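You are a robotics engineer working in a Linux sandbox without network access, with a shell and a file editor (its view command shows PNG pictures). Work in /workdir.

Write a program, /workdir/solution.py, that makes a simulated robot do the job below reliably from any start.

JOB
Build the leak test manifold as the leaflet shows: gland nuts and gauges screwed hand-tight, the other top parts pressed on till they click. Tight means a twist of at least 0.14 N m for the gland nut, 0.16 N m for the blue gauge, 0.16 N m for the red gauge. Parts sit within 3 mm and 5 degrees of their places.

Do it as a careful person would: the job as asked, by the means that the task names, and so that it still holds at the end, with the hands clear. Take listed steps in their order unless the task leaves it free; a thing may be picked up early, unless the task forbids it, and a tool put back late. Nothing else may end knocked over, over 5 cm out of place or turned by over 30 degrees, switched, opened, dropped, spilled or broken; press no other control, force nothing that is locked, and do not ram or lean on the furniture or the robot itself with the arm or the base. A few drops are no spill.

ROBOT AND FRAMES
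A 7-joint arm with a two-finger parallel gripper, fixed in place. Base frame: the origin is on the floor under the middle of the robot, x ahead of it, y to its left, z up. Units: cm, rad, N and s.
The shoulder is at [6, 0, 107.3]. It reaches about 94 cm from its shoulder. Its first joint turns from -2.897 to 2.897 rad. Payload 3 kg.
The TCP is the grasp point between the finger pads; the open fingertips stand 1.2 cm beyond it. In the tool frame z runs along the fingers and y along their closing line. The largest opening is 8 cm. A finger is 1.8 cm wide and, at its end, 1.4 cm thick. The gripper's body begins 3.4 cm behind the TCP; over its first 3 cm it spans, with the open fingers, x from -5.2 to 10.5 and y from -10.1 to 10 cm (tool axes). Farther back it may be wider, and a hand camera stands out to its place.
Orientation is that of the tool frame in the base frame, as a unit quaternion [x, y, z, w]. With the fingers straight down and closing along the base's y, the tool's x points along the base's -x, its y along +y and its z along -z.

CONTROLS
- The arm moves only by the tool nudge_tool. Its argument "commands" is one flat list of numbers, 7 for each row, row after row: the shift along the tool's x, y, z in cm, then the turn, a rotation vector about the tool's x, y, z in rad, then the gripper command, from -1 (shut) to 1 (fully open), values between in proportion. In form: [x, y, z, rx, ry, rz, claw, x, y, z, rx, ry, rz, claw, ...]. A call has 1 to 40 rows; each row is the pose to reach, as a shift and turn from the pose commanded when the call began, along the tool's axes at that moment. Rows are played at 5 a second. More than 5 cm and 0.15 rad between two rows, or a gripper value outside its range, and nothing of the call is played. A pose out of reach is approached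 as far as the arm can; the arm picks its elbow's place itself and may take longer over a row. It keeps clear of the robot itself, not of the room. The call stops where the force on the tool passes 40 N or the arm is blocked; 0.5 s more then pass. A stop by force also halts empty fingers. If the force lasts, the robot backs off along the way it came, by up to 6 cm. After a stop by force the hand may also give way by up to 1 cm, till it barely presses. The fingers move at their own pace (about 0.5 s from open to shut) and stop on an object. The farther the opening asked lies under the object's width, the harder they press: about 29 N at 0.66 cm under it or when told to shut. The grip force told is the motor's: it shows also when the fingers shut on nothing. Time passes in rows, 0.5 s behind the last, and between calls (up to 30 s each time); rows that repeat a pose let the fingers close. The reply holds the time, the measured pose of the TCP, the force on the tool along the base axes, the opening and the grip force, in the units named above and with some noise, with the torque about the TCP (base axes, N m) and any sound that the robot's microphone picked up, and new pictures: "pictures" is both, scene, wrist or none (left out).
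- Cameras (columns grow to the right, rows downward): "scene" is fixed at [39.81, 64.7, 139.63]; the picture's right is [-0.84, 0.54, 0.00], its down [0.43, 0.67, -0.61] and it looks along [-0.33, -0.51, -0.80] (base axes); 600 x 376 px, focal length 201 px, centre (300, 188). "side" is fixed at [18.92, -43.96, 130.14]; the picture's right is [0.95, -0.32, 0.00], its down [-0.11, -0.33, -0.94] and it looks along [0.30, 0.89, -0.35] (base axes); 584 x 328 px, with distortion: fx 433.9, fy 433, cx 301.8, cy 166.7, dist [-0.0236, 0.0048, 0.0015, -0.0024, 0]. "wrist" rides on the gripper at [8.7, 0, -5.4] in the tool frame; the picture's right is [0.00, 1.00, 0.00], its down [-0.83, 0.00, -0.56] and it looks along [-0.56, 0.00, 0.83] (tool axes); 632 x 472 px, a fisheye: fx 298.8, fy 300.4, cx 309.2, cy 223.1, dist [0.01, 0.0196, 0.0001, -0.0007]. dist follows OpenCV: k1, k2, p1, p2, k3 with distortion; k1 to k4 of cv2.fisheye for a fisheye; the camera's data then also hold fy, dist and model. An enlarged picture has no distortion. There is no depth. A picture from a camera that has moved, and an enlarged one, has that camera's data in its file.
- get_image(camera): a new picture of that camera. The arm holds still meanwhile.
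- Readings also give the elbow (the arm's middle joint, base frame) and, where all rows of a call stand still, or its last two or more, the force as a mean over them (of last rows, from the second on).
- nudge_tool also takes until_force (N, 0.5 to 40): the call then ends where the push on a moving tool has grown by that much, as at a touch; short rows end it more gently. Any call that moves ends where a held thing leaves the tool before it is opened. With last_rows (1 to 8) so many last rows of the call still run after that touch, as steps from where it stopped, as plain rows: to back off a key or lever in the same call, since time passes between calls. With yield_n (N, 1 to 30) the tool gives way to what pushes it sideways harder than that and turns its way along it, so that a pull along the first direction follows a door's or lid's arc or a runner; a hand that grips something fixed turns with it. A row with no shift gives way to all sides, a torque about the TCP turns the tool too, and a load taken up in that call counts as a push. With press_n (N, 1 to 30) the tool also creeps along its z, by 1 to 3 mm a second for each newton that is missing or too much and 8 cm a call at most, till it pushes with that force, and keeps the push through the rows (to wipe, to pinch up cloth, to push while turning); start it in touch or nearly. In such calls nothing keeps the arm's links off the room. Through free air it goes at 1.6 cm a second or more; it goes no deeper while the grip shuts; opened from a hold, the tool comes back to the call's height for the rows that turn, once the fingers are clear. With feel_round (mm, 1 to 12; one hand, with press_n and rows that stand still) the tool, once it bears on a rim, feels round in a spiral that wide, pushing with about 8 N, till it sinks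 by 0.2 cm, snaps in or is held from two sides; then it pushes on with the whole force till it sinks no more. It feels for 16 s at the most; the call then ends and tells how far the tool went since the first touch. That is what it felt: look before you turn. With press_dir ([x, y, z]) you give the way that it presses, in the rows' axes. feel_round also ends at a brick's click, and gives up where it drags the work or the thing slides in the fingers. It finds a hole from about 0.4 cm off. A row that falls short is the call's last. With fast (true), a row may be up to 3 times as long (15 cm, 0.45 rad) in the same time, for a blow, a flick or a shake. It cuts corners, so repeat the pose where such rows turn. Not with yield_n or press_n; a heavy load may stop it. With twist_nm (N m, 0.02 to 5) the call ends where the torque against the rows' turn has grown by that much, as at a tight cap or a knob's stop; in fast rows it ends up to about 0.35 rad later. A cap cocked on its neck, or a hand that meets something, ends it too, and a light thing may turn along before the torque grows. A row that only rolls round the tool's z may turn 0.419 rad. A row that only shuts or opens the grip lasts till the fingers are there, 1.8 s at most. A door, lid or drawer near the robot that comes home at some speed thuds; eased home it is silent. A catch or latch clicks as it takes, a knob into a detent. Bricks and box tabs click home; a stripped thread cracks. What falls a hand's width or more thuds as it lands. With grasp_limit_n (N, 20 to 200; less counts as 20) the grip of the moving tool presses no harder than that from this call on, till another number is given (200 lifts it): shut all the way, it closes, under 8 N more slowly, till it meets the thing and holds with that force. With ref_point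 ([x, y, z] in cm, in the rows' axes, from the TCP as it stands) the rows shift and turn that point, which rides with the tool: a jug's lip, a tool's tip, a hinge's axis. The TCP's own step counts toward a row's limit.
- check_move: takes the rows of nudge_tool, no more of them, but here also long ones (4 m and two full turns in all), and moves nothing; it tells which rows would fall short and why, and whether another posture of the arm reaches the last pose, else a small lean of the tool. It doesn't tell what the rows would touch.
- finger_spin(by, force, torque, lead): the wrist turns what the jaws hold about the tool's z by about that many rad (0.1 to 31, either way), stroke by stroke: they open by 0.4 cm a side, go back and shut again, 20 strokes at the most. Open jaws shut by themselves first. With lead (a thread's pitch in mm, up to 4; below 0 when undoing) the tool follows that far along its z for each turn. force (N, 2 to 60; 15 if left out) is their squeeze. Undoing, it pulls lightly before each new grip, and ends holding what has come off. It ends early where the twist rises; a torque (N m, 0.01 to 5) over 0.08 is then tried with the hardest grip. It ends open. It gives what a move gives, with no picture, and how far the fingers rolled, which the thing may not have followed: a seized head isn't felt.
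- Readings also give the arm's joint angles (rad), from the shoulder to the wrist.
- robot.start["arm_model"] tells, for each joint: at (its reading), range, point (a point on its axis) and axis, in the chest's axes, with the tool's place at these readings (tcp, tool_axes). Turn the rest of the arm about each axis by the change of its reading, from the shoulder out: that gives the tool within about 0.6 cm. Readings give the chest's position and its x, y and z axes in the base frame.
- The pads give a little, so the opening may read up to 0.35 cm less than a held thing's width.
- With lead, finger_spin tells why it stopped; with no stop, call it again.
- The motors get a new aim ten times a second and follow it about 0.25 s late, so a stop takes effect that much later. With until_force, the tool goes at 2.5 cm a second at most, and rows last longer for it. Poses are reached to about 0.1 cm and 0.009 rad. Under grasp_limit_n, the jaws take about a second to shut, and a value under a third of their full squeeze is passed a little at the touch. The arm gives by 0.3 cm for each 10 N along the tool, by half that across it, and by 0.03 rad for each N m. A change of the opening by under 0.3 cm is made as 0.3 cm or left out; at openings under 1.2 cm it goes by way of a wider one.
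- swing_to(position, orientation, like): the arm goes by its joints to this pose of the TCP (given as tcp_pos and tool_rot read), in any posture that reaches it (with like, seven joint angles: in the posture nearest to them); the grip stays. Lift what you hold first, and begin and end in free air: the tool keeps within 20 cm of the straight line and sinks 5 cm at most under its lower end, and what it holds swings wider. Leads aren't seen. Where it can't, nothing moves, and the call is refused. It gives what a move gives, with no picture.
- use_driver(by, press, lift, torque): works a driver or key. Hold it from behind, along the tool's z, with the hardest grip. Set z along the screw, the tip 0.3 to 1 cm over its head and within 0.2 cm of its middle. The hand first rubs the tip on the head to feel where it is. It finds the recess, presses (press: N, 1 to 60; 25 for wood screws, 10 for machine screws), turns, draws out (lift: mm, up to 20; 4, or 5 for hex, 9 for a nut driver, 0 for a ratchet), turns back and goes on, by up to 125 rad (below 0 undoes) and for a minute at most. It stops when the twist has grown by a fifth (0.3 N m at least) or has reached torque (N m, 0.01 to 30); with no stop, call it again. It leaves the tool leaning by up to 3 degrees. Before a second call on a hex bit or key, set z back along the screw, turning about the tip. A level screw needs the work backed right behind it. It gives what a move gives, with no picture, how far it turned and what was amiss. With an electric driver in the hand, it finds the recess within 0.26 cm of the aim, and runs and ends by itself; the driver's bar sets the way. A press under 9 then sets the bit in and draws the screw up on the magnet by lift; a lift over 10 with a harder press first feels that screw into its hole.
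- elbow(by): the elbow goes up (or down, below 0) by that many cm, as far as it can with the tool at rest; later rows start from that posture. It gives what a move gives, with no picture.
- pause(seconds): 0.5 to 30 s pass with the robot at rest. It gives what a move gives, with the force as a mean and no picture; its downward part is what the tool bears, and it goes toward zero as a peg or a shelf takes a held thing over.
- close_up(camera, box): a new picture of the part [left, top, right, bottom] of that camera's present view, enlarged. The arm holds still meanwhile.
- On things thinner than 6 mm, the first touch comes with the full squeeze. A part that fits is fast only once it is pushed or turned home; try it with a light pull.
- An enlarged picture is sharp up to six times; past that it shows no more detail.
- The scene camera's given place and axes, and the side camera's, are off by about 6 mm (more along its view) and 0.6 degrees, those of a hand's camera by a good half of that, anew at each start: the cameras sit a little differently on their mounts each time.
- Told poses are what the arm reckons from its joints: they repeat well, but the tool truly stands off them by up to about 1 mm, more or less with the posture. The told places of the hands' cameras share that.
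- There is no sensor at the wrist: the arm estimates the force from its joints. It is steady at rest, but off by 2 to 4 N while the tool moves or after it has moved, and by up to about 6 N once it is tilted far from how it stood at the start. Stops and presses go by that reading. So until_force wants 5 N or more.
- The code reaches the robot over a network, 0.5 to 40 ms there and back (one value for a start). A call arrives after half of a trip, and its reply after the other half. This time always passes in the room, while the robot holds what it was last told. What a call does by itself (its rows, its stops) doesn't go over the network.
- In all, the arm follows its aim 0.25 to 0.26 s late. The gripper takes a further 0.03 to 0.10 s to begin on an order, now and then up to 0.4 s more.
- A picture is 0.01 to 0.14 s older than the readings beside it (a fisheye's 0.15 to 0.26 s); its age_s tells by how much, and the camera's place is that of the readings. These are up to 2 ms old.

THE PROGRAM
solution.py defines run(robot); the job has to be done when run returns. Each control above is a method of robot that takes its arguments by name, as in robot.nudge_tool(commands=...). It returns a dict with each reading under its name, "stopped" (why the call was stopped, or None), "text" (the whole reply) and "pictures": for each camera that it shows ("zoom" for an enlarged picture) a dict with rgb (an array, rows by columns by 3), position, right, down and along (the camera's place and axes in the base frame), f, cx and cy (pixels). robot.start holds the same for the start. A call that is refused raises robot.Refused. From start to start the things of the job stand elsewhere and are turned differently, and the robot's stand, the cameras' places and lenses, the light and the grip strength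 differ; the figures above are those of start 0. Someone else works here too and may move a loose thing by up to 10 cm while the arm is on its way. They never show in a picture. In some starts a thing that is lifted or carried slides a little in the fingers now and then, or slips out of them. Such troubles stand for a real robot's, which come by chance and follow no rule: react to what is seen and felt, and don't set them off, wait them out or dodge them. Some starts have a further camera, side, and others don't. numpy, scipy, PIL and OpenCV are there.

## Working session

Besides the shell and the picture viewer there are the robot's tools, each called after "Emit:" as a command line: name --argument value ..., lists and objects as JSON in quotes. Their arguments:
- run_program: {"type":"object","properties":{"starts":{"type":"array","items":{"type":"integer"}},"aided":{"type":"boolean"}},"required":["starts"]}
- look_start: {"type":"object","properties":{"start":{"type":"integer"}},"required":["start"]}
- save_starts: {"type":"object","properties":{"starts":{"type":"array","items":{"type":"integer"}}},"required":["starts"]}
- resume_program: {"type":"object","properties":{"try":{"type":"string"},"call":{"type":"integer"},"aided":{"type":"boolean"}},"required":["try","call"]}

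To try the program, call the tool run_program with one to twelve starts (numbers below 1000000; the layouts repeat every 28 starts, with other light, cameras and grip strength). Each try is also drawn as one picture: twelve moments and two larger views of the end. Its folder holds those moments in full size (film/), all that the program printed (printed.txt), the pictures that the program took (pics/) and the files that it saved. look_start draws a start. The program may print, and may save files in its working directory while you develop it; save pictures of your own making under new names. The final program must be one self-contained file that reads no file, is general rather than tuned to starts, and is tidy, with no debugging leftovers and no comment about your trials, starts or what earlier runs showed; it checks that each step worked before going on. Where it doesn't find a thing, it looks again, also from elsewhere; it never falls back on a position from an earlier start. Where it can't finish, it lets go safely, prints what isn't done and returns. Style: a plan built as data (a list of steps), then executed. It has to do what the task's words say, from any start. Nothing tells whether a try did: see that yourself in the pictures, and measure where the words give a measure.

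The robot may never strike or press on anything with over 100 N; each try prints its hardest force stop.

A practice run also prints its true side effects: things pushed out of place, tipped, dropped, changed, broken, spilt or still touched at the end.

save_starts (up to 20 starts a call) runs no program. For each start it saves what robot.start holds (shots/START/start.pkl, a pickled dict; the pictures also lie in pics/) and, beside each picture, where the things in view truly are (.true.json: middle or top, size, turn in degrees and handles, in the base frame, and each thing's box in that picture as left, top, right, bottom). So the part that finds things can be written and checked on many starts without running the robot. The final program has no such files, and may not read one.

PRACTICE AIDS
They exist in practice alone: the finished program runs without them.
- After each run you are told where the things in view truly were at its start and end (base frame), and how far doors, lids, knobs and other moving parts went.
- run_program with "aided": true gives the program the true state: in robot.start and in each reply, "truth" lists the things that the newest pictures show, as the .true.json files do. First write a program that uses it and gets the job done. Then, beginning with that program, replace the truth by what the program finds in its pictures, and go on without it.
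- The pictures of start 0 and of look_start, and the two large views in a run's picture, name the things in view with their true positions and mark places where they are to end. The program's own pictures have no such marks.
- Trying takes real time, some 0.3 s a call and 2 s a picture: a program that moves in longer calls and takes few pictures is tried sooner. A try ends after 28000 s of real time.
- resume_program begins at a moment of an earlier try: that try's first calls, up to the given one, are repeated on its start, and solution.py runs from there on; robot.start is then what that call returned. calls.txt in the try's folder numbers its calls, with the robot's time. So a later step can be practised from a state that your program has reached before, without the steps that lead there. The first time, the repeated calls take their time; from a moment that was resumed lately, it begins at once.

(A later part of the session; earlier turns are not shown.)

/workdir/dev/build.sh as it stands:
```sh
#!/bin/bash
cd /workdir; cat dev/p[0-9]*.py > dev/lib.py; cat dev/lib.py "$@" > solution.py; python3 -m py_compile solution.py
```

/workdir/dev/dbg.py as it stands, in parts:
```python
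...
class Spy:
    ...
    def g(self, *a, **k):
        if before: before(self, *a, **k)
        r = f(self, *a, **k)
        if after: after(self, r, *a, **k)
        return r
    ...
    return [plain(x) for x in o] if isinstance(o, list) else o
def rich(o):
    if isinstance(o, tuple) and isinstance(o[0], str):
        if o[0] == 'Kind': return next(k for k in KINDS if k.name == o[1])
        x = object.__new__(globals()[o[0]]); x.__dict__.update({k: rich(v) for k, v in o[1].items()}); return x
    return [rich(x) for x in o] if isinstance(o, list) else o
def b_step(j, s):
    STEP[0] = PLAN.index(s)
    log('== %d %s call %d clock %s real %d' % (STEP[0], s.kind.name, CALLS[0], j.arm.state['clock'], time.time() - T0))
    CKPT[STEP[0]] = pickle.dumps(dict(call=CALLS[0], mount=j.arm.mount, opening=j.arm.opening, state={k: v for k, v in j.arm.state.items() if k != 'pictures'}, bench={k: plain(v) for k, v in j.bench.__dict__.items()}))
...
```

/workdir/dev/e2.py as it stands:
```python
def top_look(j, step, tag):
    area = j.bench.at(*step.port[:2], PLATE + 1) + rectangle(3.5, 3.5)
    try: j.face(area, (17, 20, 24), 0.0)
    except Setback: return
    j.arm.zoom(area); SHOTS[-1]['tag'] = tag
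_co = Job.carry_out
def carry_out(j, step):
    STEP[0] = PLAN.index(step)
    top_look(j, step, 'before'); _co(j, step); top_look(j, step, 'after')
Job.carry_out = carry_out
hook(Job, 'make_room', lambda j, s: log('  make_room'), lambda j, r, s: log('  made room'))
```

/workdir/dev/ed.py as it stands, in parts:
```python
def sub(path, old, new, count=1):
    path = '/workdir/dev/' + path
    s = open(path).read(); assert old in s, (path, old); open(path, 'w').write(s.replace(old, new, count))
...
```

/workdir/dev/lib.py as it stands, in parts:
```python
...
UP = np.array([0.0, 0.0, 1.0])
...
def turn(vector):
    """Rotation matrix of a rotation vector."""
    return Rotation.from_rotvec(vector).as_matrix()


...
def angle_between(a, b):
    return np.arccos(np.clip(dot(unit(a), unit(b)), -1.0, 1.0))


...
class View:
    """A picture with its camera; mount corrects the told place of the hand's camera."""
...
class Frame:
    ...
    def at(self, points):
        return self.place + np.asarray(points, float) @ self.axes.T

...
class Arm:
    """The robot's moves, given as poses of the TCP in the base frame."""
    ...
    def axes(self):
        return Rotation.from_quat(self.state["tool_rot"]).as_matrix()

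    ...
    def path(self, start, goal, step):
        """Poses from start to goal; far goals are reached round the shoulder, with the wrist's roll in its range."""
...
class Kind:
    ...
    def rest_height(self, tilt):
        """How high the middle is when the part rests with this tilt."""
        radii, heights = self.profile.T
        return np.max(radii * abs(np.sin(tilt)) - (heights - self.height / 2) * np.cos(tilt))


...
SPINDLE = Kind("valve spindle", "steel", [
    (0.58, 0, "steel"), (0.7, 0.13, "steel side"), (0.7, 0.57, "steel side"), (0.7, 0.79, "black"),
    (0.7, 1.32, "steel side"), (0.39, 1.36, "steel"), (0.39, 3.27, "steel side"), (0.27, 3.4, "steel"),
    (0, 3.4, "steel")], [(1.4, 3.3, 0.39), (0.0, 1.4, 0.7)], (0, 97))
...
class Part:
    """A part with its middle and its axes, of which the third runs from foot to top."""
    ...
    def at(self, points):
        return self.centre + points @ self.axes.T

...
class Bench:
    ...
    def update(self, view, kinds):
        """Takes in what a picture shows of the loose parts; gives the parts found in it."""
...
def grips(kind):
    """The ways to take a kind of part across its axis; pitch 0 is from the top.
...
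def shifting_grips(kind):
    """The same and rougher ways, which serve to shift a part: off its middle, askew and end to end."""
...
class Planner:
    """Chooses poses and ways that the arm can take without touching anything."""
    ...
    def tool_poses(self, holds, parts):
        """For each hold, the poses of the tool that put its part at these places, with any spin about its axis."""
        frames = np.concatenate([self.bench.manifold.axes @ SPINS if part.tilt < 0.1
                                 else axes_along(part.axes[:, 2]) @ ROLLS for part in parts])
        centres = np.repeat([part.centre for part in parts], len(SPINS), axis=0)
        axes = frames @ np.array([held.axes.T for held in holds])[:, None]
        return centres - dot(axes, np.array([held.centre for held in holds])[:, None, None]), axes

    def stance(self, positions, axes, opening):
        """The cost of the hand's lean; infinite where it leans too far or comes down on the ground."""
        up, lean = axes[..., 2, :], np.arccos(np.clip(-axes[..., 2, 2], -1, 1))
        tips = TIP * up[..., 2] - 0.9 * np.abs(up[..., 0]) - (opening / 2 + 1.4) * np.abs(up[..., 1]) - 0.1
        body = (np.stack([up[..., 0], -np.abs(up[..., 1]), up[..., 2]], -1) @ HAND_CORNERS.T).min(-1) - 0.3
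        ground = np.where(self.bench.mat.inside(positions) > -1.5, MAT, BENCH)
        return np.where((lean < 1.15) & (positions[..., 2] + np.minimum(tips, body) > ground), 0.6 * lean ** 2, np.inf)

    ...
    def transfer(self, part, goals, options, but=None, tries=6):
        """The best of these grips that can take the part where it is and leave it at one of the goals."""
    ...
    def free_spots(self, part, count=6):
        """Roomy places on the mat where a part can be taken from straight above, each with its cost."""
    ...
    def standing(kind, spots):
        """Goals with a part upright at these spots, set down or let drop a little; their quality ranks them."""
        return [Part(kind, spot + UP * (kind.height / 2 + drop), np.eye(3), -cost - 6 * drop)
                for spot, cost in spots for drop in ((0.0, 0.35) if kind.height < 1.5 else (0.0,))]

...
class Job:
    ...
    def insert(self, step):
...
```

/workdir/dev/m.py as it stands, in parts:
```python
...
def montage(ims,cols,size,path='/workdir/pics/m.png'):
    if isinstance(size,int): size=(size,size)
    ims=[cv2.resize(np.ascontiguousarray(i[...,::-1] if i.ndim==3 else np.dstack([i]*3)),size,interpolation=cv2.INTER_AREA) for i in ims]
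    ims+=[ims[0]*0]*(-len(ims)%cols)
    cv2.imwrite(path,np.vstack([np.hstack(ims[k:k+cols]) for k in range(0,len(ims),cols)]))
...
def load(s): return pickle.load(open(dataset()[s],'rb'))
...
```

```bash
cd /workdir && cut -c1-200 runs/024_start5/log.txt | grep -v '^     #' | head -90; cat dev/p4_fit.py | sed -n 1,75p
```

```text
bearings [-0.47 -0.34  0.37 -0.01  0.01 -0.01] [59.54 36.92 88.6 ] 4.708 19 [('red gauge', '[24.4 -5.3] z87.08 tilt 0 q0.25')] shoulder [ 37.18 -53.37  18.71]
== 0 valve seat call 22 clock 48.7 real 83
  inspect valve seat [-19.5  -2.2] z84.80 tilt 0 q0.72 moved 0.1 err [ 0.1  -0.05  0.  ] tilt 0
  pick pitch 0 lean 0 cost 2.0 w 1.40 held [0.  0.  1.1] 
  hold [-0.01  0.    1.07] tilt 0 seen [ 0.03 -0.07  1.06] q0.00 true [-0.04  0.13  1.07] tilt 0
  insert
  hold [-0.01  0.    1.07] tilt 0 seen [ 0.06 -0.12  1.06] q0.00 true [-0.09  0.09  1.08] tilt 0
== 1 valve seat call 43 clock 75.0 real 104
  inspect valve seat [-18.5   4.1] z84.80 tilt 0 q0.71 moved 0.2 err [ 0.2  -0.11  0.  ] tilt 0
  pick pitch -7 lean 7 cost 2.1 w 1.40 held [0.1  0.   0.99] 
  hold [0.09 0.   1.  ] tilt 0 seen [0.1 0.  1. ] q0.00 true [0.01 0.13 1.02] tilt 0
  set_down
  hold [0.09 0.   1.  ] tilt 0 seen [ 0.08 -0.07  0.99] q0.00 true [0.08 0.18 0.99] tilt 0
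  inspect valve seat [  3.9 -16.6] z84.81 tilt 0 q0.72 moved 0.1 err [ 0.09 -0.14  0.01] tilt 0
  pick pitch 0 lean 0 cost 1.9 w 1.40 held [0.  0.  1.1] 
  hold [-0.03  0.    1.12] tilt 0 seen [-0.05 -0.04  1.12] q0.00 true [0.11 0.13 1.13] tilt 2
  insert
  hold [-0.03  0.    1.12] tilt 0 seen [-0.06 -0.04  1.12] q0.00 true [0.12 0.11 1.14] tilt 3
== 2 valve seat call 85 clock 128.4 real 147
  inspect valve seat [10.1  8.6] z84.80 tilt 0 q0.65 moved 0.2 err [ 0.02 -0.19  0.  ] tilt 0
  pick pitch 0 lean 0 cost 2.1 w 1.40 held [0.  0.  1.1] 
  hold [0.03 0.   1.07] tilt 0 seen [ 0.06 -0.01  1.07] q0.00 true [0.05 0.1  1.07] tilt 1
  insert
  hold [0.03 0.   1.07] tilt 0 seen [-0.1  -0.07  1.06] q0.00 true [0.06 0.16 0.97] tilt 0
== 3 valve spindle call 112 clock 160.3 real 173
  make_room
  made room
  inspect valve spindle [ 20.2 -16.7] z85.90 tilt 0 q0.51 moved 0.2 err [-0.16 -0.13  0.  ] tilt 0
  pick pitch 0 lean 0 cost 0.3 w 0.78 held [0.   0.   1.45] 
  hold [-0.    0.    1.43] tilt 0 seen [ 0.05 -0.09  1.42] q0.00 true [0.08 0.09 1.43] tilt 0
  insert
  hold [-0.    0.    1.43] tilt 0 seen [ 0.05 -0.13  1.42] q0.00 true [ 0.11 -0.01  1.45] tilt 1
== 4 valve spindle call 133 clock 189.1 real 198
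  inspect valve spindle [  2.5 -10.7] z85.90 tilt 0 q0.58 moved 0.1 err [ 0.02 -0.11  0.  ] tilt 0
  pick pitch 0 lean 0 cost 0.3 w 0.78 held [0.   0.   1.45] 
  hold [0.09 0.   1.51] tilt 0 seen [ 0.09 -0.09  1.5 ] q0.00 true [0.15 0.08 1.51] tilt 1
  insert
  hold [0.09 0.   1.51] tilt 0 seen [ 0.05 -0.09  1.5 ] q0.00 true [0.09 0.11 1.5 ] tilt 0
== 5 valve spindle call 159 clock 223.9 real 232
  inspect valve spindle [33.2 -8.5] z84.64 tilt 98 q0.27 moved 0.2 err [-0.03 -0.09  0.04] tilt 98
  pick pitch -82 lean 15 cost 6.1 w 1.40 held [-1.26  0.    0.64] 
  hold [-1.3   0.    0.58] tilt 98 seen [-1.28 -0.08  0.58] q0.00 true [-1.23  0.07  0.65] tilt 98
  set_down
  hold [-1.3   0.    0.58] tilt 90 seen [-1.02 -0.1   0.59] q0.00 true [-1.42 -0.17  0.7 ] tilt 94
  inspect valve spindle [  3.8 -17.3] z84.85 tilt 95 q0.33 moved 0.7 err [-0.58  0.01  0.05] tilt 98
  pick pitch 90 lean 5 cost 5.0 w 1.40 held [0.95 0.   0.65] 
  hold [1.02 0.   0.61] tilt 96 seen [ 1.01 -0.    0.61] q0.00 true [0.45 0.17 0.72] tilt 98
  set_down
  hold [1.02 0.   0.61] tilt 90 seen [0.96 0.05 0.62] q0.00 true [0.43 0.14 0.71] tilt 92
  inspect valve spindle [  4.1 -16.1] z84.86 tilt 99 q0.44 moved 0.6 err [ 0.01 -0.16  0.06] tilt 98
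  pick pitch 90 lean 9 cost 5.0 w 1.40 held [0.95 0.   0.65] 
  hold [0.96 0.   0.68] tilt 99 seen [ 1.01 -0.1   0.68] q0.00 true [0.98 0.18 0.75] tilt 98
  set_down
  hold [0.96 0.   0.68] tilt 90 seen [ 0.96 -0.08  0.68] q0.00 true [1.03 0.15 0.75] tilt 89
  inspect valve spindle [  3.9 -16.8] z84.87 tilt 98 q0.41 moved 0.2 err [ 0.02 -0.16  0.07] tilt 98
  pick pitch 90 lean 8 cost 5.0 w 1.40 held [0.95 0.   0.65] 
  hold [0.95 0.   0.66] tilt 99 seen [ 0.97 -0.05  0.65] q0.00 true [0.97 0.18 0.72] tilt 98
  set_down
  hold [0.95 0.   0.66] tilt 90 seen [ 1.08 -0.12  0.66] q0.00 true [1.01 0.09 0.79] tilt 91
  inspect valve spindle [  4.  -16.7] z84.86 tilt 99 q0.43 moved 0.2 err [ 0.03 -0.19  0.06] tilt 98
  pick pitch 90 lean 9 cost 5.0 w 1.40 held [0.95 0.   0.65] 
  hold [0.93 0.   0.69] tilt 99 seen [ 0.97 -0.09  0.68] q0.00 true [0.96 0.18 0.75] tilt 98
  set_down
  hold [0.93 0.   0.69] tilt 90 seen [ 0.98 -0.08  0.68] q0.00 true [0.93 0.15 0.73] tilt 90
  !! no way to take the valve spindle
  recover
  inspect valve spindle [  3.6 -16.8] z84.86 tilt 99 q0.44 moved 0.3 err [-0.04 -0.13  0.06] tilt 98
  pick pitch 90 lean 9 cost 5.0 w 1.40 held [0.95 0.   0.65] 
  hold [0.93 0.   0.64] tilt 99 seen [ 0.97 -0.09  0.63] q0.00 true [0.89 0.12 0.7 ] tilt 98
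  set_down
  hold [0.93 0.   0.64] tilt 90 seen [ 1.03 -0.09  0.63] q0.00 true [0.92 0.13 0.75] tilt 89
  inspect valve spindle [  3.9 -16.8] z84.85 tilt 97 q0.46 moved 0.2 err [-0.01 -0.24  0.05] tilt 98
  pick pitch 90 lean 7 cost 5.0 w 1.40 held [0.95 0.   0.65] 
  hold [0.98 0.   0.68] tilt 98 seen [ 1.   -0.11  0.67] q0.00 true [0.98 0.16 0.73] tilt 98
  set_down
  hold [0.98 0.   0.68] tilt 90 seen [ 0.98 -0.1   0.68] q0.00 true [0.94 0.18 0.71] tilt 90
  inspect valve spindle [  3.9 -16.6] z84.85 tilt 93 q0.48 moved 0.1 err [ 0.02 -0.12 -0.05] tilt 90
  pick pitch -90 lean 3 cost 5.0 w 0.78 held [0.7 0.  0.8] 
  hold [0.62 0.   0.84] tilt 93 seen [ 0.68 -0.11  0.84] q0.00 true [ 0.61 -0.18  0.68] tilt 90
  set_down
  hold [0.62 0.   0.84] tilt 90 seen [ 0.67 -0.09  0.84] q0.00 true [ 0.57 -0.09  0.76] tilt 87
  inspect valve spindle [ 21.  -17.8] z84.85 tilt 95 q0.34 moved 0.8 err [-0.43  0.36  0.05] tilt 98
  pick pitch -82 lean 13 cost 5.1 w 1.40 held [-0.77  0.    0.7 ] 
  hold [-0.8   0.    0.76] tilt 95 seen [-0.81 -0.07  0.76] q0.00 true [-0.32 -0.05  0.92] tilt 98
  set_down
  hold [-0.8   0.    0.76] tilt 90 seen [-0.8  -0.04  0.76] q0.00 true [-0.21 -0.08  0.87] tilt 93
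  inspect valve spindle [ 21.7 -17.5] z84.85 tilt 96 q0.36 moved 0.2 err [-0.38  0.4   0.05] tilt 98
  pick pitch -82 lean 14 cost 5.1 w 1.40 held [-0.77  0.    0.7 ] 
  hold [-0.82  0.    0.68] tilt 97 seen [-0.78  0.06  0.68] q0.00 true [-0.3  -0.07  0.86] tilt 98
  set_down


def circle(centre, radius, count=32):
    """A level circle as pairs of close points, which give its place and direction."""
    angles = np.linspace(0, 2 * np.pi, count, endpoint=False)[:, None] + [0.0, 0.01]
    return np.asarray(centre, float) + radius * np.stack([np.cos(angles), np.sin(angles), 0 * angles], -1)


def outline(corners, count=24):
    """A polygon's sides as pairs of close points."""
    corners = np.asarray(corners, float)
    along = (np.linspace(0.08, 0.92, count)[:, None] + [0.0, 0.001])[..., None]
    return np.concatenate([a + along * (b - a) for a, b in zip(corners, np.roll(corners, 1, 0))])


def rectangle(u, v, height=0.0):
    return np.array([[-u, -v, height], [u, -v, height], [u, v, height], [-u, v, height]])


def edge_strength(view, blur):
    slopes = [cv2.Sobel(np.log(view.shade), -1, dx, 1 - dx, scale=0.125) for dx in (0, 1)]
    return cv2.GaussianBlur(np.minimum(np.linalg.norm(np.dstack(slopes), axis=-1) / 0.15, 1.0), (0, 0), blur)


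def find_edges(view, curve, reach):
    """For each point of a curve the nearest strong edge across it: pixel, normal and weight."""
    pixels = view.project(curve)
    normals = unit(pixels[:, 1] - pixels[:, 0])[:, ::-1] * [1, -1]
    steps = np.arange(-reach - 1, reach + 1.01, 0.5)
    profile = sample(view.shade, pixels[:, :1] + steps[:, None] * normals[:, None])
    slope = np.linalg.norm((profile[:, 2:] - profile[:, :-2]) / profile.mean(1, keepdims=True), axis=-1)
    peaks = slope[:, 1:-1] * (slope[:, 1:-1] >= np.maximum(slope[:, 2:], slope[:, :-2]))
    best = (np.sqrt(peaks) * np.exp(-0.5 * (steps[2:-2] / reach) ** 2)).argmax(1)
    rows = np.arange(len(best))
    before, top, after = (slope[rows, best + k] for k in range(3))
    shift = steps[2:-2][best] + 0.25 * np.clip((after - before) / (2 * top - before - after + 1e-9), -1, 1)
    weight = np.clip(peaks[rows, best] / 0.1 - 0.2, 0, 1) * view.sees(curve[:, 0], reach)
    return pixels[:, 0] + shift[:, None] * normals, normals, weight


def edge_misses(view, curve, edges):
    pixels, normals, weight = edges
    return dot(view.project(curve[:, 0]) - pixels, normals) * weight


def edge_support(view, curve, within=1.0):
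    """The share of a curve that lies on edges of the picture."""
    edges = find_edges(view, curve, 3 * within)
    return np.mean(edges[2] * (np.abs(edge_misses(view, curve, (*edges[:2], 1.0))) < within))


def solve(misses, guess, scale):
    return least_squares(misses, guess, loss="cauchy", f_scale=scale, x_scale="jac", max_nfev=12).x


def search_frame(views, tests, frame, spans, step):
    """The frame nearby in which the tests' points fall on the highest values of their images."""
    length = max(np.abs(points).max() for _, points in tests)
    shifts = lattice((-spans[0], spans[0]), (-spans[1], spans[1]), (0, 0), step) @ frame.axes.T
    best = (-np.inf, frame)
    for change in np.linspace(-spans[2], spans[2], 2 * int(np.ceil(spans[2] * length / step / 2)) + 1):
        turned = frame.moved([0, 0, change])
        score = 0.0
        for images, points in tests:
            spread = shifts[:, None] + turned.at(points)
            for view, image in zip(views, images):
                score = score + (sample(image, view.project(spread)) * view.sees(spread)).mean(1) / len(views)
        best = max(best, (score.max(), Frame(frame.place + shifts[score.argmax()], turned.yaw)), key=lambda b: b[0])
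    return best


def fit_frame(views, curve, frame, reaches):
    for reach in reaches:
        edges = [find_edges(view, frame.at(curve), reach) for view in views]
        frame = frame.moved(solve(lambda change: np.concatenate([
```

```bash
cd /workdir; ls runs/024_start2 | head -20; grep -h 'finge' runs/024_start[12346]/log.txt | grep '#' | sed 's/.*torque=0.25//' | sed 's/F \[[^]]*\]//' | cut -c1-200 | sed 's/the twist at the wrist rose to the torque asked for/ROSE/' | awk '{$1="";$2="";print}' | head -70
```

```text
calls.txt
film
film.png
log.txt
pics
printed.txt
shots.pkl
solution.py
  90.72] w 4.06 ROSE {'fingers rolled': 18.518, 'strokes': 8}
  90.57] w 4.09 ROSE {'fingers rolled': 18.535, 'strokes': 8}
  90.7] w 4.06 {'fingers rolled': 17.104, 'strokes': 6}
  90.75] w 4.06 ROSE {'fingers rolled': 1.518, 'strokes': 3}
  92.63] w 6.52 {'fingers rolled': 15.882, 'strokes': 6}
  92.6] w 6.52 ROSE {'fingers rolled': 2.374, 'strokes': 3}
  92.64] w 6.52 {'fingers rolled': 18.5, 'strokes': 7}
  92.62] w 6.52 ROSE {'fingers rolled': 0.035, 'strokes': 2}
  90.4] w 3.98 ROSE {'fingers rolled': 18.57, 'strokes': 8}
  90.59] w 4.07 {'fingers rolled': 18.326, 'strokes': 7}
  90.62] w 4.07 ROSE {'fingers rolled': 0.209, 'strokes': 2}
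  90.43] w 4.07 {'fingers rolled': 17.802, 'strokes': 7}
  90.34] w 4.07 ROSE {'fingers rolled': 0.733, 'strokes': 2}
  92.59] w 6.53 ROSE {'fingers rolled': 18.186, 'strokes': 8}
  92.51] w 6.51 ROSE {'fingers rolled': 18.361, 'strokes': 8}
  90.63] w 4.06 {'fingers rolled': 8.779, 'strokes': 6}
  90.52] w 3.97 ROSE {'fingers rolled': 9.966, 'strokes': 8}
  90.59] w 4.06 {'fingers rolled': 12.566, 'strokes': 6}
  90.53] w 4.06 ROSE {'fingers rolled': 5.829, 'strokes': 5}
  90.49] w 4.06 {'fingers rolled': 17.104, 'strokes': 6}
  90.42] w 4.09 ROSE {'fingers rolled': 1.518, 'strokes': 3}
  92.55] w 6.51 {'fingers rolled': 17.104, 'strokes': 6}
  92.51] w 6.51 ROSE {'fingers rolled': 1.466, 'strokes': 3}
  92.46] w 6.54 {'fingers rolled': 16.057, 'strokes': 6}
  92.47] w 6.54 ROSE {'fingers rolled': 2.356, 'strokes': 3}
  90.37] w 4.07 {'fingers rolled': 18.326, 'strokes': 7}
  90.36] w 4.07 ROSE {'fingers rolled': 0.192, 'strokes': 2}
  90.36] w 4.07 {'fingers rolled': 18.5, 'strokes': 7}
  90.4] w 4.09 ROSE {'fingers rolled': 0.035, 'strokes': 2}
  90.45] w 4.07 {'fingers rolled': 18.326, 'strokes': 7}
  90.48] w 4.07 ROSE {'fingers rolled': 0.192, 'strokes': 2}
  92.4] w 6.5 ROSE {'fingers rolled': 17.837, 'strokes': 8}
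  92.41] w 6.53 ROSE {'fingers rolled': 18.535, 'strokes': 8}
  90.4] w 4.08 ROSE {'fingers rolled': 18.588, 'strokes': 8}
  90.52] w 4.08 {'fingers rolled': 17.279, 'strokes': 7}
  90.51] w 4.08 ROSE {'fingers rolled': 1.518, 'strokes': 3}
  90.56] w 4.08 {'fingers rolled': 18.151, 'strokes': 7}
  90.52] w 4.08 ROSE {'fingers rolled': 0.384, 'strokes': 2}
  92.56] w 6.53 ROSE {'fingers rolled': 18.535, 'strokes': 8}
  92.46] w 6.49 {'fingers rolled': 16.581, 'strokes': 6}
  92.46] w 6.53 ROSE {'fingers rolled': 1.937, 'strokes': 3}
```

```bash
cd /workdir && cat dev/m.py; sed -n '/== 17/,/== 18/p' runs/024_start3/log.txt | cut -c1-210 | head -24; grep -B6 -A8 'slipped out' runs/024_start[23]/log.txt | cut -c16-220 | grep -v 'make_room\|made room'
```

```text
import cv2,numpy as np
def montage(ims,cols,size,path='/workdir/pics/m.png'):
    if isinstance(size,int): size=(size,size)
    ims=[cv2.resize(np.ascontiguousarray(i[...,::-1] if i.ndim==3 else np.dstack([i]*3)),size,interpolation=cv2.INTER_AREA) for i in ims]
    ims+=[ims[0]*0]*(-len(ims)%cols)
    cv2.imwrite(path,np.vstack([np.hstack(ims[k:k+cols]) for k in range(0,len(ims),cols)]))
import pickle,glob,re
def dataset():
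    out={}
    for f in sorted(glob.glob('/workdir/runs/01[5-7]_start*/data.pkl')): out[int(re.search(r'start(\d+)',f).group(1))]=f
    return dict(sorted(out.items()))
def load(s): return pickle.load(open(dataset()[s],'rb'))
def draw(view,points,im=None,col=(0,255,0),r=1.):
    im=np.ascontiguousarray(view.rgb.copy()) if im is None else im
    for u in view.project(np.reshape(points,(-1,3))):
        if np.abs(u).max()<3000: cv2.circle(im,tuple((u*16).round().astype(int).tolist()),int(16*r),col,-1,cv2.LINE_AA,4)
    return im
def arm_of(s):
    import lib
    class R: start=pickle.load(open(f'/workdir/shots/{s}/start.pkl','rb'))
    return lib.Arm(R)
def tool_of(a,pic):
    R=np.array([pic[k] for k in ('right','down','along')]).T@a.camera_axes.T
    return np.array(pic['position'])-R@a.camera_at,R
== 17 yellow handwheel call 598 clock 1326.2 real 1165
  inspect yellow handwheel [ 11.1 -21.1] z85.23 tilt 1 q0.84 moved 0.1 
  pick pitch 0 lean 0 cost 1.0 w 3.60 held [0.   0.   0.72] 
     #603 nudge until_f=10.0 [8.71, 31.31, 85.9] F [-2.2, 1.0, -0.5] w 4.84  
     #607 nudge grasp_l=40 [8.72, 31.35, 85.9] F [-0.7, 0.8, -1.2] w 3.41  
  hold [0.05 0.   0.67] tilt 0 seen [ 0.05 -0.06  0.67] q0.00 None
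  insert
  hold [-0.09  0.    0.67] tilt 0 seen [-0.09 -0.02  0.67] q0.00 None
     #613 nudge until_f=10.0 [13.79, 52.07, 93.59] F [-0.2, 1.2, -0.2] w 3.35  
     #617 nudge until_f=7.0 [13.84, 52.07, 93.29] F [0.1, -0.9, 1.3] w 3.35 row 5: TOUCH 
     #618 nudge press_n=8 feel_ro=3.5 [13.96, 52.01, 92.25] F [-3.5, 2.9, -0.3] w 3.35 row 3: it sank and bears again, or is held from two sides {'the tool went ': [0.06, -0.08, 0.02]}
     #619 nudge until_f=7.0 [13.96, 52.03, 92.24] F [-3.2, 1.4, 0.1] w 3.35 row 4: TOUCH 
     #620 nudge press_n=8 feel_ro=3.5 [13.95, 52.12, 92.23] F [-0.3, -2.7, 1.3] w 3.35 row 3: it sank and bears again, or is held from two sides {'the tool went ': [0.0, 0.12, 0.02]}
     #621 nudge until_f=7.0 [13.94, 52.12, 92.22] F [-0.6, -2.0, 1.8] w 3.35 row 3: TOUCH 
     #622 nudge press_n=12 feel_ro=3.5 [13.98, 51.99, 92.27] F [-3.1, 4.4, -2.5] w 3.35 row 3: it sank and bears again, or is held from two sides {'the tool went ': [0.02, -0.17, 0.04]}
     #623 nudge until_f=7.0 [13.97, 52.0, 92.25] F [-2.4, 1.1, -2.8] w 3.35 row 4: TOUCH 
     #624 nudge press_n=16 feel_ro=3.5 [13.93, 52.05, 92.09] F [-3.6, 0.3, -1.5] w 3.35 row 3: it sank and bears again, or is held from two sides {'the tool went ': [-0.06, 0.06, -0.14], 'heard': 'snap'}
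  !! the yellow handwheel doesn't go in
  recover
     #625 nudge [13.95, 52.09, 96.06] F [-2.1, -0.8, -1.0] w 3.35  {'heard': 'pop'}
  set_down
  hold [-0.16  0.    0.67] tilt 0 seen [-0.16  0.06  0.67] q0.00 None
     #629 nudge until_f=10.0 [4.19, 42.37, 86.53] F [-1.0, 0.1, -0.9] w 3.35  
     #632 nudge until_f=7.0 [4.17, 42.4, 86.31] F [-0.6, -1.7, -0.2] w 3.35 row 3: TOUCH 
/log.txt-  pick pitch 0 lean 0 cost 0.3 w 0.78 held [0.   0.   1.45] 
/log.txt-     #98 nudge until_f=10.0 [32.89, 63.5, 87.3] F [0.1, 2.1, 2.6] w 2.0  
/log.txt-     #102 nudge grasp_l=40 [32.82, 63.57, 87.4] F [0.3, 1.7, -0.2] w 0.71  
/log.txt-  hold [-0.06  0.    1.5 ] tilt 0 seen [-0.06  0.06  1.49] q0.00 true [-0.19 -0.02  1.5 ] tilt 1
/log.txt-  insert
/log.txt-     #105 nudge [32.83, 63.56, 93.89] F [0.0, -0.8, 0.6] w 0.0 row 3: the held thing left the tool 
/log.txt:  !! the valve spindle slipped out
/log.txt-  recover
/log.txt-  inspect valve spindle [-21.5 -11.6] z85.90 tilt 0 q0.52 moved 0.7 err [-0.01  0.06  0.  ] tilt 0
/log.txt-  pick pitch 0 lean 0 cost 0.3 w 0.78 held [0.   0.   1.45] 
/log.txt-     #110 nudge until_f=10.0 [32.97, 63.59, 87.39] F [0.6, 0.5, 3.1] w 2.0  
/log.txt-     #112 nudge grasp_l=40 [33.0, 63.54, 87.36] F [-0.2, 0.0, 1.0] w 0.71  
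/log.txt-  hold [0.01 0.   1.46] tilt 0 seen [0.09 0.04 1.45] q0.00 true [-0.02 -0.03  1.46] tilt 1

/log.txt-  pick pitch 0 lean 0 cost 0.3 w 0.78 held [0.   0.   1.45] 
/log.txt-     #91 nudge until_f=10.0 [27.97, 40.26, 87.38] F [-1.6, 0.3, -0.5] w 1.98  
/log.txt-     #95 nudge grasp_l=40 [27.96, 40.24, 87.36] F [0.5, 0.3, -0.9] w 0.71  
/log.txt-  hold [-0.07  0.    1.46] tilt 0 seen [ 0.03 -0.07  1.45] q0.00 true [-0.08 -0.    1.46] tilt 0
/log.txt-  insert
/log.txt-     #98 nudge [27.95, 40.28, 93.87] F [-0.6, 1.3, -2.1] w 0.0 row 3: the held thing left the tool 
/log.txt:  !! the valve spindle slipped out
/log.txt-  recover
/log.txt-  inspect valve spindle [18.3 -1.2] z85.90 tilt 0 q0.47 moved 0.7 err [ 0.08 -0.04  0.  ] tilt 0
/log.txt-  pick pitch 0 lean 0 cost 0.3 w 0.78 held [0.   0.   1.45] 
/log.txt-     #103 nudge until_f=10.0 [27.91, 40.23, 87.32] F [-0.7, 0.5, -2.0] w 2.01  
/log.txt-     #107 nudge grasp_l=40 [27.96, 40.31, 87.37] F [-0.5, 0.0, -0.3] w 0.71  
/log.txt-  hold [0.05 0.   1.47] tilt 1 seen [ 0.13 -0.04  1.46] q0.00 true [ 0.03 -0.03  1.47] tilt 1

/log.txt-  pick pitch 59 lean 29 cost 2.5 w 2.70 held [-0.62  0.    1.07] 
/log.txt-     #501 nudge until_f=10.0 [-4.24, 46.48, 86.24] F [-3.5, -0.5, 2.0] w 3.91  
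/log.txt-     #505 nudge grasp_l=40 [-4.27, 46.38, 86.13] F [0.0, -2.4, 0.2] w 2.6  
/log.txt-  hold [-0.75  0.    1.07] tilt 90 seen [-0.75 -0.08  1.07] q0.00 true [-0.72  0.03  1.03] tilt 90
/log.txt-  set_down
/log.txt-     #509 nudge [-8.22, 56.2, 94.22] F [-0.5, -2.3, 1.1] w 0.0 row 20: the held thing left the tool 
/log.txt:  !! the red coupler slipped out
/log.txt-  recover
/log.txt-  inspect red coupler [-20.7 -19.1] z85.54 tilt 88 q0.70 moved 4.2 err [ 0.02 -0.06 -0.06] tilt 90
/log.txt-  pick pitch -37 lean 51 cost 2.4 w 2.70 held [-0.01  0.    1.14] 
/log.txt-     #516 nudge until_f=10.0 [-13.08, 55.06, 86.27] F [-1.5, 0.5, 0.7] w 3.91  
/log.txt-     #520 nudge grasp_l=40 [-13.19, 54.93, 86.28] F [-1.2, -0.1, 1.3] w 2.6  
/log.txt-  hold [0.03 0.   1.21] tilt 89 seen [ 0.03 -0.09  1.29] q0.00 true [-0.02 -0.06  1.21] tilt 90
/log.txt-  set_down
/log.txt-  hold [-0.01  0.    1.21] tilt 0 seen [-0.01 -0.07  1.26] q0.00 true [0.04 0.01 1.13] tilt 2
```

```bash
cd /workdir && cat > dev/sh.py <<'E'
import sys; sys.path.insert(0,'/workdir/dev')
import pickle, cv2, numpy as np
from lib import *
from m import montage, draw
np.set_printoptions(precision=2, suppress=True, linewidth=200)
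def shots(run):
    d=pickle.load(open(f'/workdir/runs/{run}/shots.pkl','rb'))
    return d
def view_of(s):
    p=dict(s['pic']); p['rgb']=cv2.imdecode(p['rgb'],1); p['lens']=dict(p['lens'],rgb=np.zeros((472,632,3),np.uint8)); return View(p,s['mount'])
def plain_rich():
    src=open('/workdir/dev/dbg.py').read(); a=src.index('def rich'); b=src.index('def b_step'); g=dict(globals()); exec(src[a:b],g); return g['rich']
rich=plain_rich()
def bench_of(d,k):
    c=pickle.loads(d['ckpt'][k]); b=object.__new__(Bench); b.__dict__.update({k:rich(v) for k,v in c['bench'].items()}); return b,c
def arm_from(d,c=None):
    class R: start=d['start']
    a=Arm(R)
    if c: a.mount,a.opening,a.state=c['mount'],c['opening'],c['state']
    return a
E
dev/build.sh dev/dbg.py dev/e2.py; cat > dev/t30.py <<'E'
from sh import *
d=shots('024_start2')
ims=[view_of(s).rgb for s in d['shots'] if s.get('tag')=='after']
montage(ims+[view_of(s).rgb for s in d['shots'] if s.get('tag')=='before'][:2],7,230)
E
cd dev && rm -f ../pics/m.png && python t30.py
```

```text
(no output)
```

View /workdir/pics/m.png

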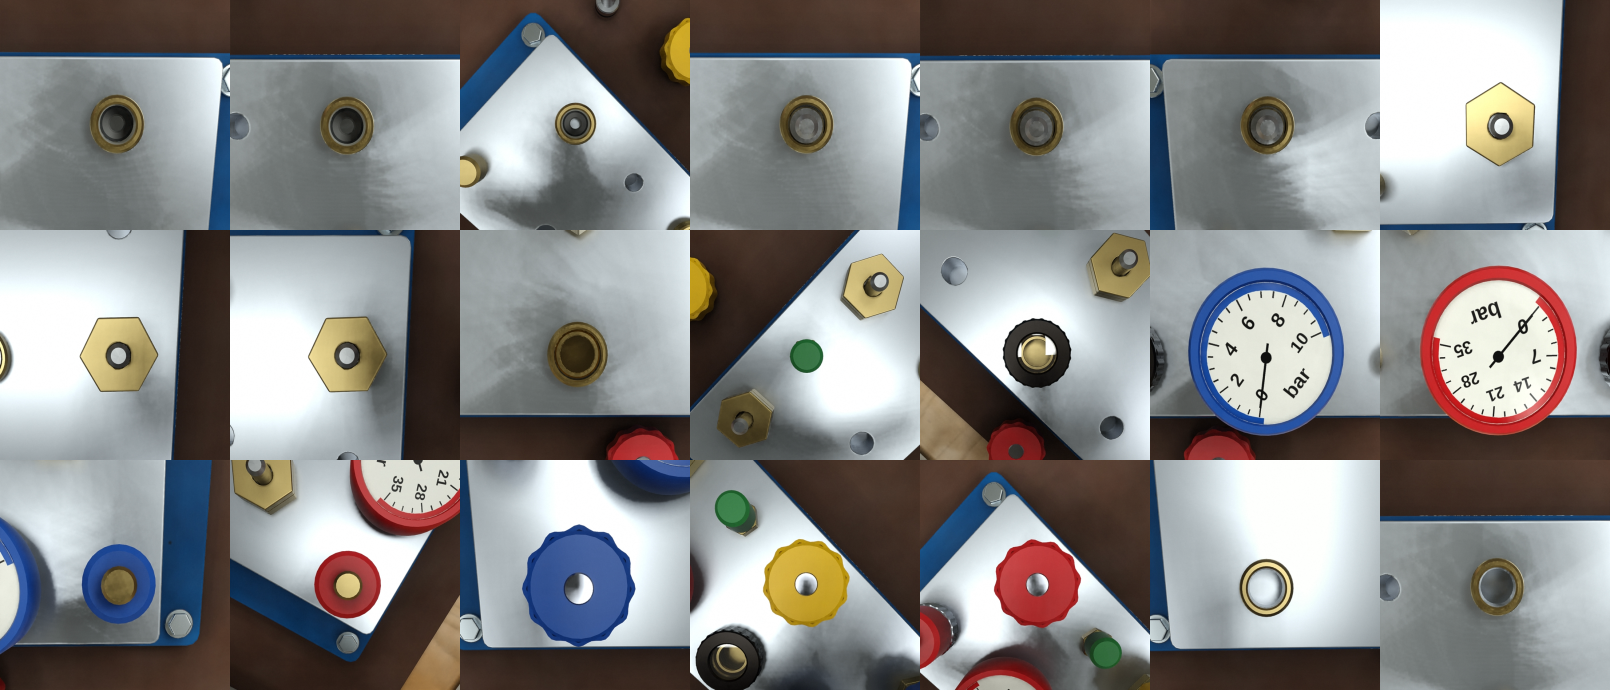

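```bash
cd /workdir/dev && cat > t31.py <<'E'
from sh import *
d=shots('024_start5'); b,c=bench_of(d,5); a=arm_from(d,c); P=Planner(a,b)
b.loose=[p for p in b.loose if p.kind is not SPINDLE]
for tilt in (90,97):
  out=[]
  for yaw in np.arange(8)*np.pi/4:
    t=np.radians(tilt); p=Part(SPINDLE,b.at(4,-16.7)+UP*SPINDLE.rest_height(t),turn(UP*yaw)@turn([0,t,0]))
    st=P.standing(SPINDLE,P.free_spots(p))
    m=P.transfer(p,st,shifting_grips(SPINDLE))
    out.append(m and (round(m.cost,1),int(np.degrees(m.grip.pitch)),m.grip.width,int(np.degrees(angle_between(m.axes[:,2],-UP)))))
  print(tilt,SPINDLE.rest_height(t),out)
for g in grips(SPINDLE):
    if .5<g.pitch<1.3:
        st=Part(SPINDLE,b.at(4,-16.7)+UP*1.7,np.eye(3)); t=np.radians(97); ly=Part(SPINDLE,b.at(4,-16.7)+UP*SPINDLE.rest_height(t),turn([0,t,0]))
        v=[P.stance(*P.tool_poses([g.held],[x]),g.opening).min() for x in (st,ly)]
        if np.isfinite(v).all(): print(int(np.degrees(g.pitch)),g.width,g.held.centre,round(g.cost,2),np.round(v,2))
E
python t31.py; grep -n "rest_height\|SPINDLE" p*.py | cut -c1-140 | head -20
```

```text
90 0.7000000000000001 [None, None, None, (np.float64(4.1), 59, 0.78, 30), (np.float64(3.9), 59, 0.78, 29), None, (np.float64(3.8), 59, 0.78, 30), (np.float64(4.4), 59, 0.78, 30)]
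97 0.6484719556549694 [None, None, None, None, None, None, None, None]
p5_parts.py:30:    def rest_height(self, tilt):
p5_parts.py:60:SPINDLE = Kind("valve spindle", "steel", [
p5_parts.py:79:KINDS = [SEAT, SPINDLE, NUT, STRAINER, VENT, RING, *GAUGES, *COUPLERS, *HANDWHEELS]
p6_see.py:111:        part = Part(kind, place + UP * kind.rest_height(tilt), turn([0.0, tilt, 0.0]))
p7_bench.py:63:        return level + part.kind.rest_height(part.tilt)
p9_job.py:8:    + [Step(SPINDLE, port, 0.75, -0.6, -0.6, "stand") for port in VALVES]
p9_job.py:296:                    if step.kind in (SPINDLE, VENT) and step.port in (VALVES[0], VENT_PORT):
```

```bash
cd /workdir/dev && cat ed.py build.sh && sed -n 75,158p p4_fit.py && cat p2_find.py && cat t19.py
```

```text
def sub(path, old, new, count=1):
    path = '/workdir/dev/' + path
    s = open(path).read(); assert old in s, (path, old); open(path, 'w').write(s.replace(old, new, count))
def between(path, first, last, new):
    path = '/workdir/dev/' + path
    s = open(path).read(); a = s.index(first); b = s.index(last, a) if last else len(s); open(path, 'w').write(s[:a] + new + s[b:])
#!/bin/bash
cd /workdir; cat dev/p[0-9]*.py > dev/lib.py; cat dev/lib.py "$@" > solution.py; python3 -m py_compile solution.py
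        frame = frame.moved(solve(lambda change: np.concatenate([
            edge_misses(view, frame.moved(change).at(curve), found) for view, found in zip(views, edges)]),
            np.zeros(3), max(0.5, reach / 5)))
    return frame


VALVES = [(-9.0, -2.8, 0.75), (0.0, -2.8, 0.75), (9.0, -2.8, 0.75)]
VENT_PORT, STRAINER_PORT = (4.5, -2.8, 0.0), (0.0, 2.8, 0.5)
GAUGE_PORTS = [(-5.8, 2.8, 0.0), (5.8, 2.8, 0.0)]
NIPPLES = [(-11.3, 2.8, 1.5), (11.3, 2.8, 1.5)]
MANIFOLD_EDGES = np.concatenate(
    [circle(at, radius) for at in VALVES for radius in (0.78, 1.03)] + [circle(at, 0.65) for at in GAUGE_PORTS]
    + [circle(STRAINER_PORT, 0.99), circle(STRAINER_PORT, 1.2), circle(VENT_PORT, 0.5)]
    + [circle(NIPPLES[0], 0.53), circle(NIPPLES[1], 0.67), outline(rectangle(13.07, 5.2))])


def match_manifold(view, frame, span):
    """The manifold's frame as this picture shows it, and how well it fits."""
    pixel = view.pixel(frame.place)
    tests = [([edge_strength(view, 0.12 / pixel)], MANIFOLD_EDGES[::4, 0])]
    frame = max((search_frame([view], tests, Frame([*frame.place[:2], PLATE + rise], frame.yaw),
                              (span, span, span / 20), 0.25) for rise in span * np.array([-0.3, 0, 0.3])),
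                key=lambda found: found[0])[1]
    frame = fit_frame([view], MANIFOLD_EDGES, frame, np.maximum(np.array([0.2, 0.12, 0.1]) / pixel, 1.5))
    return edge_support(view, frame.at(MANIFOLD_EDGES), max(0.06 / pixel, 0.7)), frame


def calibrate(views, frame):
    """The hand camera's mount and the manifold's frame that agree with all these pictures."""
    def misses(x):
        for view in views:
            view.set_mount(x[:6])
        curve = frame.moved(x[6:]).at(MANIFOLD_EDGES)
        return np.concatenate([edge_misses(view, curve, found) for view, found in zip(views, edges)]
                              + [x[:3], 50 * x[3:6]])

    x = np.zeros(9)
    for span in (2.0, 1.0, 0.5, 0, 0, 0):
        frames = [match_manifold(view, frame.moved(x[6:]), span)[1] if span else frame.moved(x[6:]) for view in views]
        edges = [find_edges(view, own.at(MANIFOLD_EDGES), 3 if span else 2) for view, own in zip(views, frames)]
        x = solve(misses, x, max(0.5, 3 * span))
        misses(x)
    return x[:6], frame.moved(x[6:])


RACK = (3.5, 10.5, 1.6)
MAT_HALF = (30.0, 16.0, MAT - BENCH)
LEAFLET = (21.0, 29.7)
LEAFLET_LEAN = turn([np.pi / 2 - 0.49, 0.0, 0.0])


def stands_out(view, colour):
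    """How much each pixel looks white or like the mat, less how much it looks like the others or the bench."""
    classes = colour_classes(view.rgb)
    classes["white"] = classes["plain"] * band(view.rgb.max(-1), 120, 255, 50)
    return (2 * classes[colour] - classes["white"] - classes["wood"] - classes["mat"]).astype(np.float32)


def find_flat(views, colour, border, frame, spans):
    """Where a flat thing of this colour is; border(margin) is its outline, grown by the margin."""
    images = [stands_out(view, colour) for view in views]
    for step, spans in ((1.2, spans), (0.4, (1.6, 1.6, 0.1)), (0.15, (0.9, 0.9, 0.02))):
        tests = [(images, border(-0.2 - step / 2)[::2, 0]), ([-image for image in images], border(0.3 + step)[::2, 0])]
        frame = search_frame(views, tests, frame, spans, step)[1]
    return fit_frame(views, border(0.0), frame, (2, 2))


def find_slab(views, colour, half, frame):
    """The solid of a flat box that lies near this frame."""
    def top(margin):
        return outline(rectangle(half[0] + margin, half[1] + margin, half[2]))

    frame = find_flat(views, colour, top, frame, (8, 10, 0.3))
    return Solid(frame.place, frame.axes, half)


def find_leaflet(views, manifold):
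    def foot(margin):
        sides = outline(rectangle(LEAFLET[0] + margin, 3.0 + margin) + [0, 3.0, 0])
        return sides[sides[:, 0, 1] < 5.9 + margin] @ LEAFLET_LEAN.T

    frame = find_flat(views, "white", foot, Frame([*manifold.at([0, 20, 0])[:2], BENCH], manifold.yaw), (16, 11, 0.4))
    sheet = frame.axes @ LEAFLET_LEAN
    return Solid(frame.place + sheet @ [0, LEAFLET[1] / 2, -2.0], sheet, (LEAFLET[0] + 1, LEAFLET[1] / 2, 2.0))


def sample(image, pixels):
    """An image's values at an array of pixel positions."""
    flat = np.clip(pixels.reshape(-1, 2), -9, 9999).astype(np.float32)
    padded = np.resize(flat, (len(flat) // 1024 + 1, 1024, 2))
    values = cv2.remap(image, padded, None, cv2.INTER_LINEAR, borderMode=cv2.BORDER_REPLICATE)
    return values.reshape(-1, *image.shape[2:])[:len(flat)].reshape(pixels.shape[:-1] + image.shape[2:])


def band(value, low, high, soft):
    """1 between low and high, fading to 0 over soft."""
    return np.clip(np.minimum(value - low, high - value) / soft + 1.0, 0.0, 1.0)


def colour_classes(rgb):
    """How much each pixel looks like each material."""
    hue, sat, val = np.moveaxis(cv2.cvtColor(rgb.astype(np.float32) / 255, cv2.COLOR_RGB2HSV), -1, 0)
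    hue = np.where(hue > 300, hue - 360, hue)
    return dict(mat=band(hue, 2, 28, 8) * band(sat, 0.22, 0.6, 0.1) * band(val, 0.1, 0.55, 0.1),
                wood=band(hue, 22, 42, 6) * band(sat, 0.28, 0.62, 0.1) * band(val, 0.6, 1, 0.12),
                blue=band(hue, 195, 235, 15) * band(sat, 0.6, 1, 0.2) * band(val, 0.1, 1, 0.05),
                plain=band(sat, 0, 0.2, 0.12))


def ground_grid(centre, half, step, height):
    ticks = np.arange(-half, half + step / 2, step)
    x, y = np.meshgrid(centre[0] + ticks, centre[1] + ticks, indexing="ij")
    return np.stack([x, y, np.full_like(x, height)], -1)


def box_kernel(half, yaw, step, size):
    grid = ground_grid((0, 0), size, step, 0) @ turn([0, 0, yaw])
    return (band(grid[..., 0], -half[0], half[0], step) * band(grid[..., 1], -half[1], half[1], step)).astype(np.float32)


def spot_manifold(views, centre, half, step):
    """The place that looks most like a grey block with a blue foot on the brown mat: score, place, yaw."""
    grid = ground_grid(centre, half, step, BENCH + 2.0)
    maps = []
    for view in views:
        seen = view.sees(grid)
        classes = colour_classes(sample(view.rgb, view.project(grid)))
        maps.append({name: (value * seen).astype(np.float32) for name, value in classes.items()})
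    best = (-np.inf, None, None)
    for yaw in np.arange(0, np.pi, step / 12):
        inner, foot, outer = (box_kernel(h, yaw, step, 24) for h in ((11.5, 3.5), (15.5, 7.0), (21.0, 11.0)))
        inner, foot, outer = (k / k.sum() for k in (inner, foot - inner, outer - foot))
        score = 0.0
        for m in maps:
            plate, blue, mat = (cv2.filter2D(image, -1, kernel, borderType=cv2.BORDER_CONSTANT) for image, kernel in (
                (m["plain"] + m["blue"] / 2 - m["mat"] - m["wood"], inner), (m["blue"], foot), (m["mat"], outer)))
            score = score + np.maximum(plate, 0) * np.sqrt(np.clip(blue, 0, 0.25)) * np.maximum(mat, 0)
        at = np.unravel_index(score.argmax(), score.shape)
        best = max(best, (score[at], grid[at], yaw), key=lambda found: found[0])
    return best
from lib import *
from m import *
import sys,time
from multiprocessing import Pool
cv2.setNumThreads(1)
B=pickle.load(open('benches.pkl','rb')); K={k.name:k for k in KINDS}
def one(s):
    b,names=B[s]; a=arm_of(s); pl=Planner(a,b); out=[]; t0=time.time()
    for q,n in zip(b.loose,names): q.kind=K[n]
    for st in PLAN:
        c=[q for q in b.loose if q.kind is st.kind]
        if not c: out.append('NO '+st.kind.name); continue
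        q=c[0]; at=lambda h:Part(st.kind,b.at(*st.port[:2],PLATE+h+st.kind.height/2),np.eye(3)); tag=''; loc=b.manifold.local(q.centre)[:2].round().astype(int).tolist(); tilt=int(np.degrees(q.tilt))
        for n in range(3):
            t=pl.fitting(q,at(st.entry))
            if t: break
            t=pl.regrasping(q)
            if not t: tag+='FAIL'; break
            b.loose.remove(q); r=pl.placing(t.grip.held,t.goals,t.grip.width+PLAY,b.things(),t.axes)[1:]; q=t.grip.held.carried(*r); b.loose.append(q)
            tag+='%s%s(%d,%d,c%.1f)'%('S' if q.tilt<.1 else 'L','' if t.grip.met is t.grip.held else '*',np.degrees(t.grip.pitch),np.degrees(angle_between(t.axes[:,2],-UP)),t.cost)
        else: tag+='LOOP'
        if tag: out.append('%s%s/%d %s'%(st.kind.name.split()[1][:4],loc,tilt,tag))
        b.loose.remove(q); b.fitted.append(at(st.home))
    return s,'%.0fs'%(time.time()-t0),out
if __name__=='__main__':
    print([len(grips(k)) for k in KINDS])
    for r in Pool(2).imap(one,[int(x) for x in sys.argv[1:]] or list(B)): print(r[0],r[1],'; '.join(r[2]),flush=True)
```

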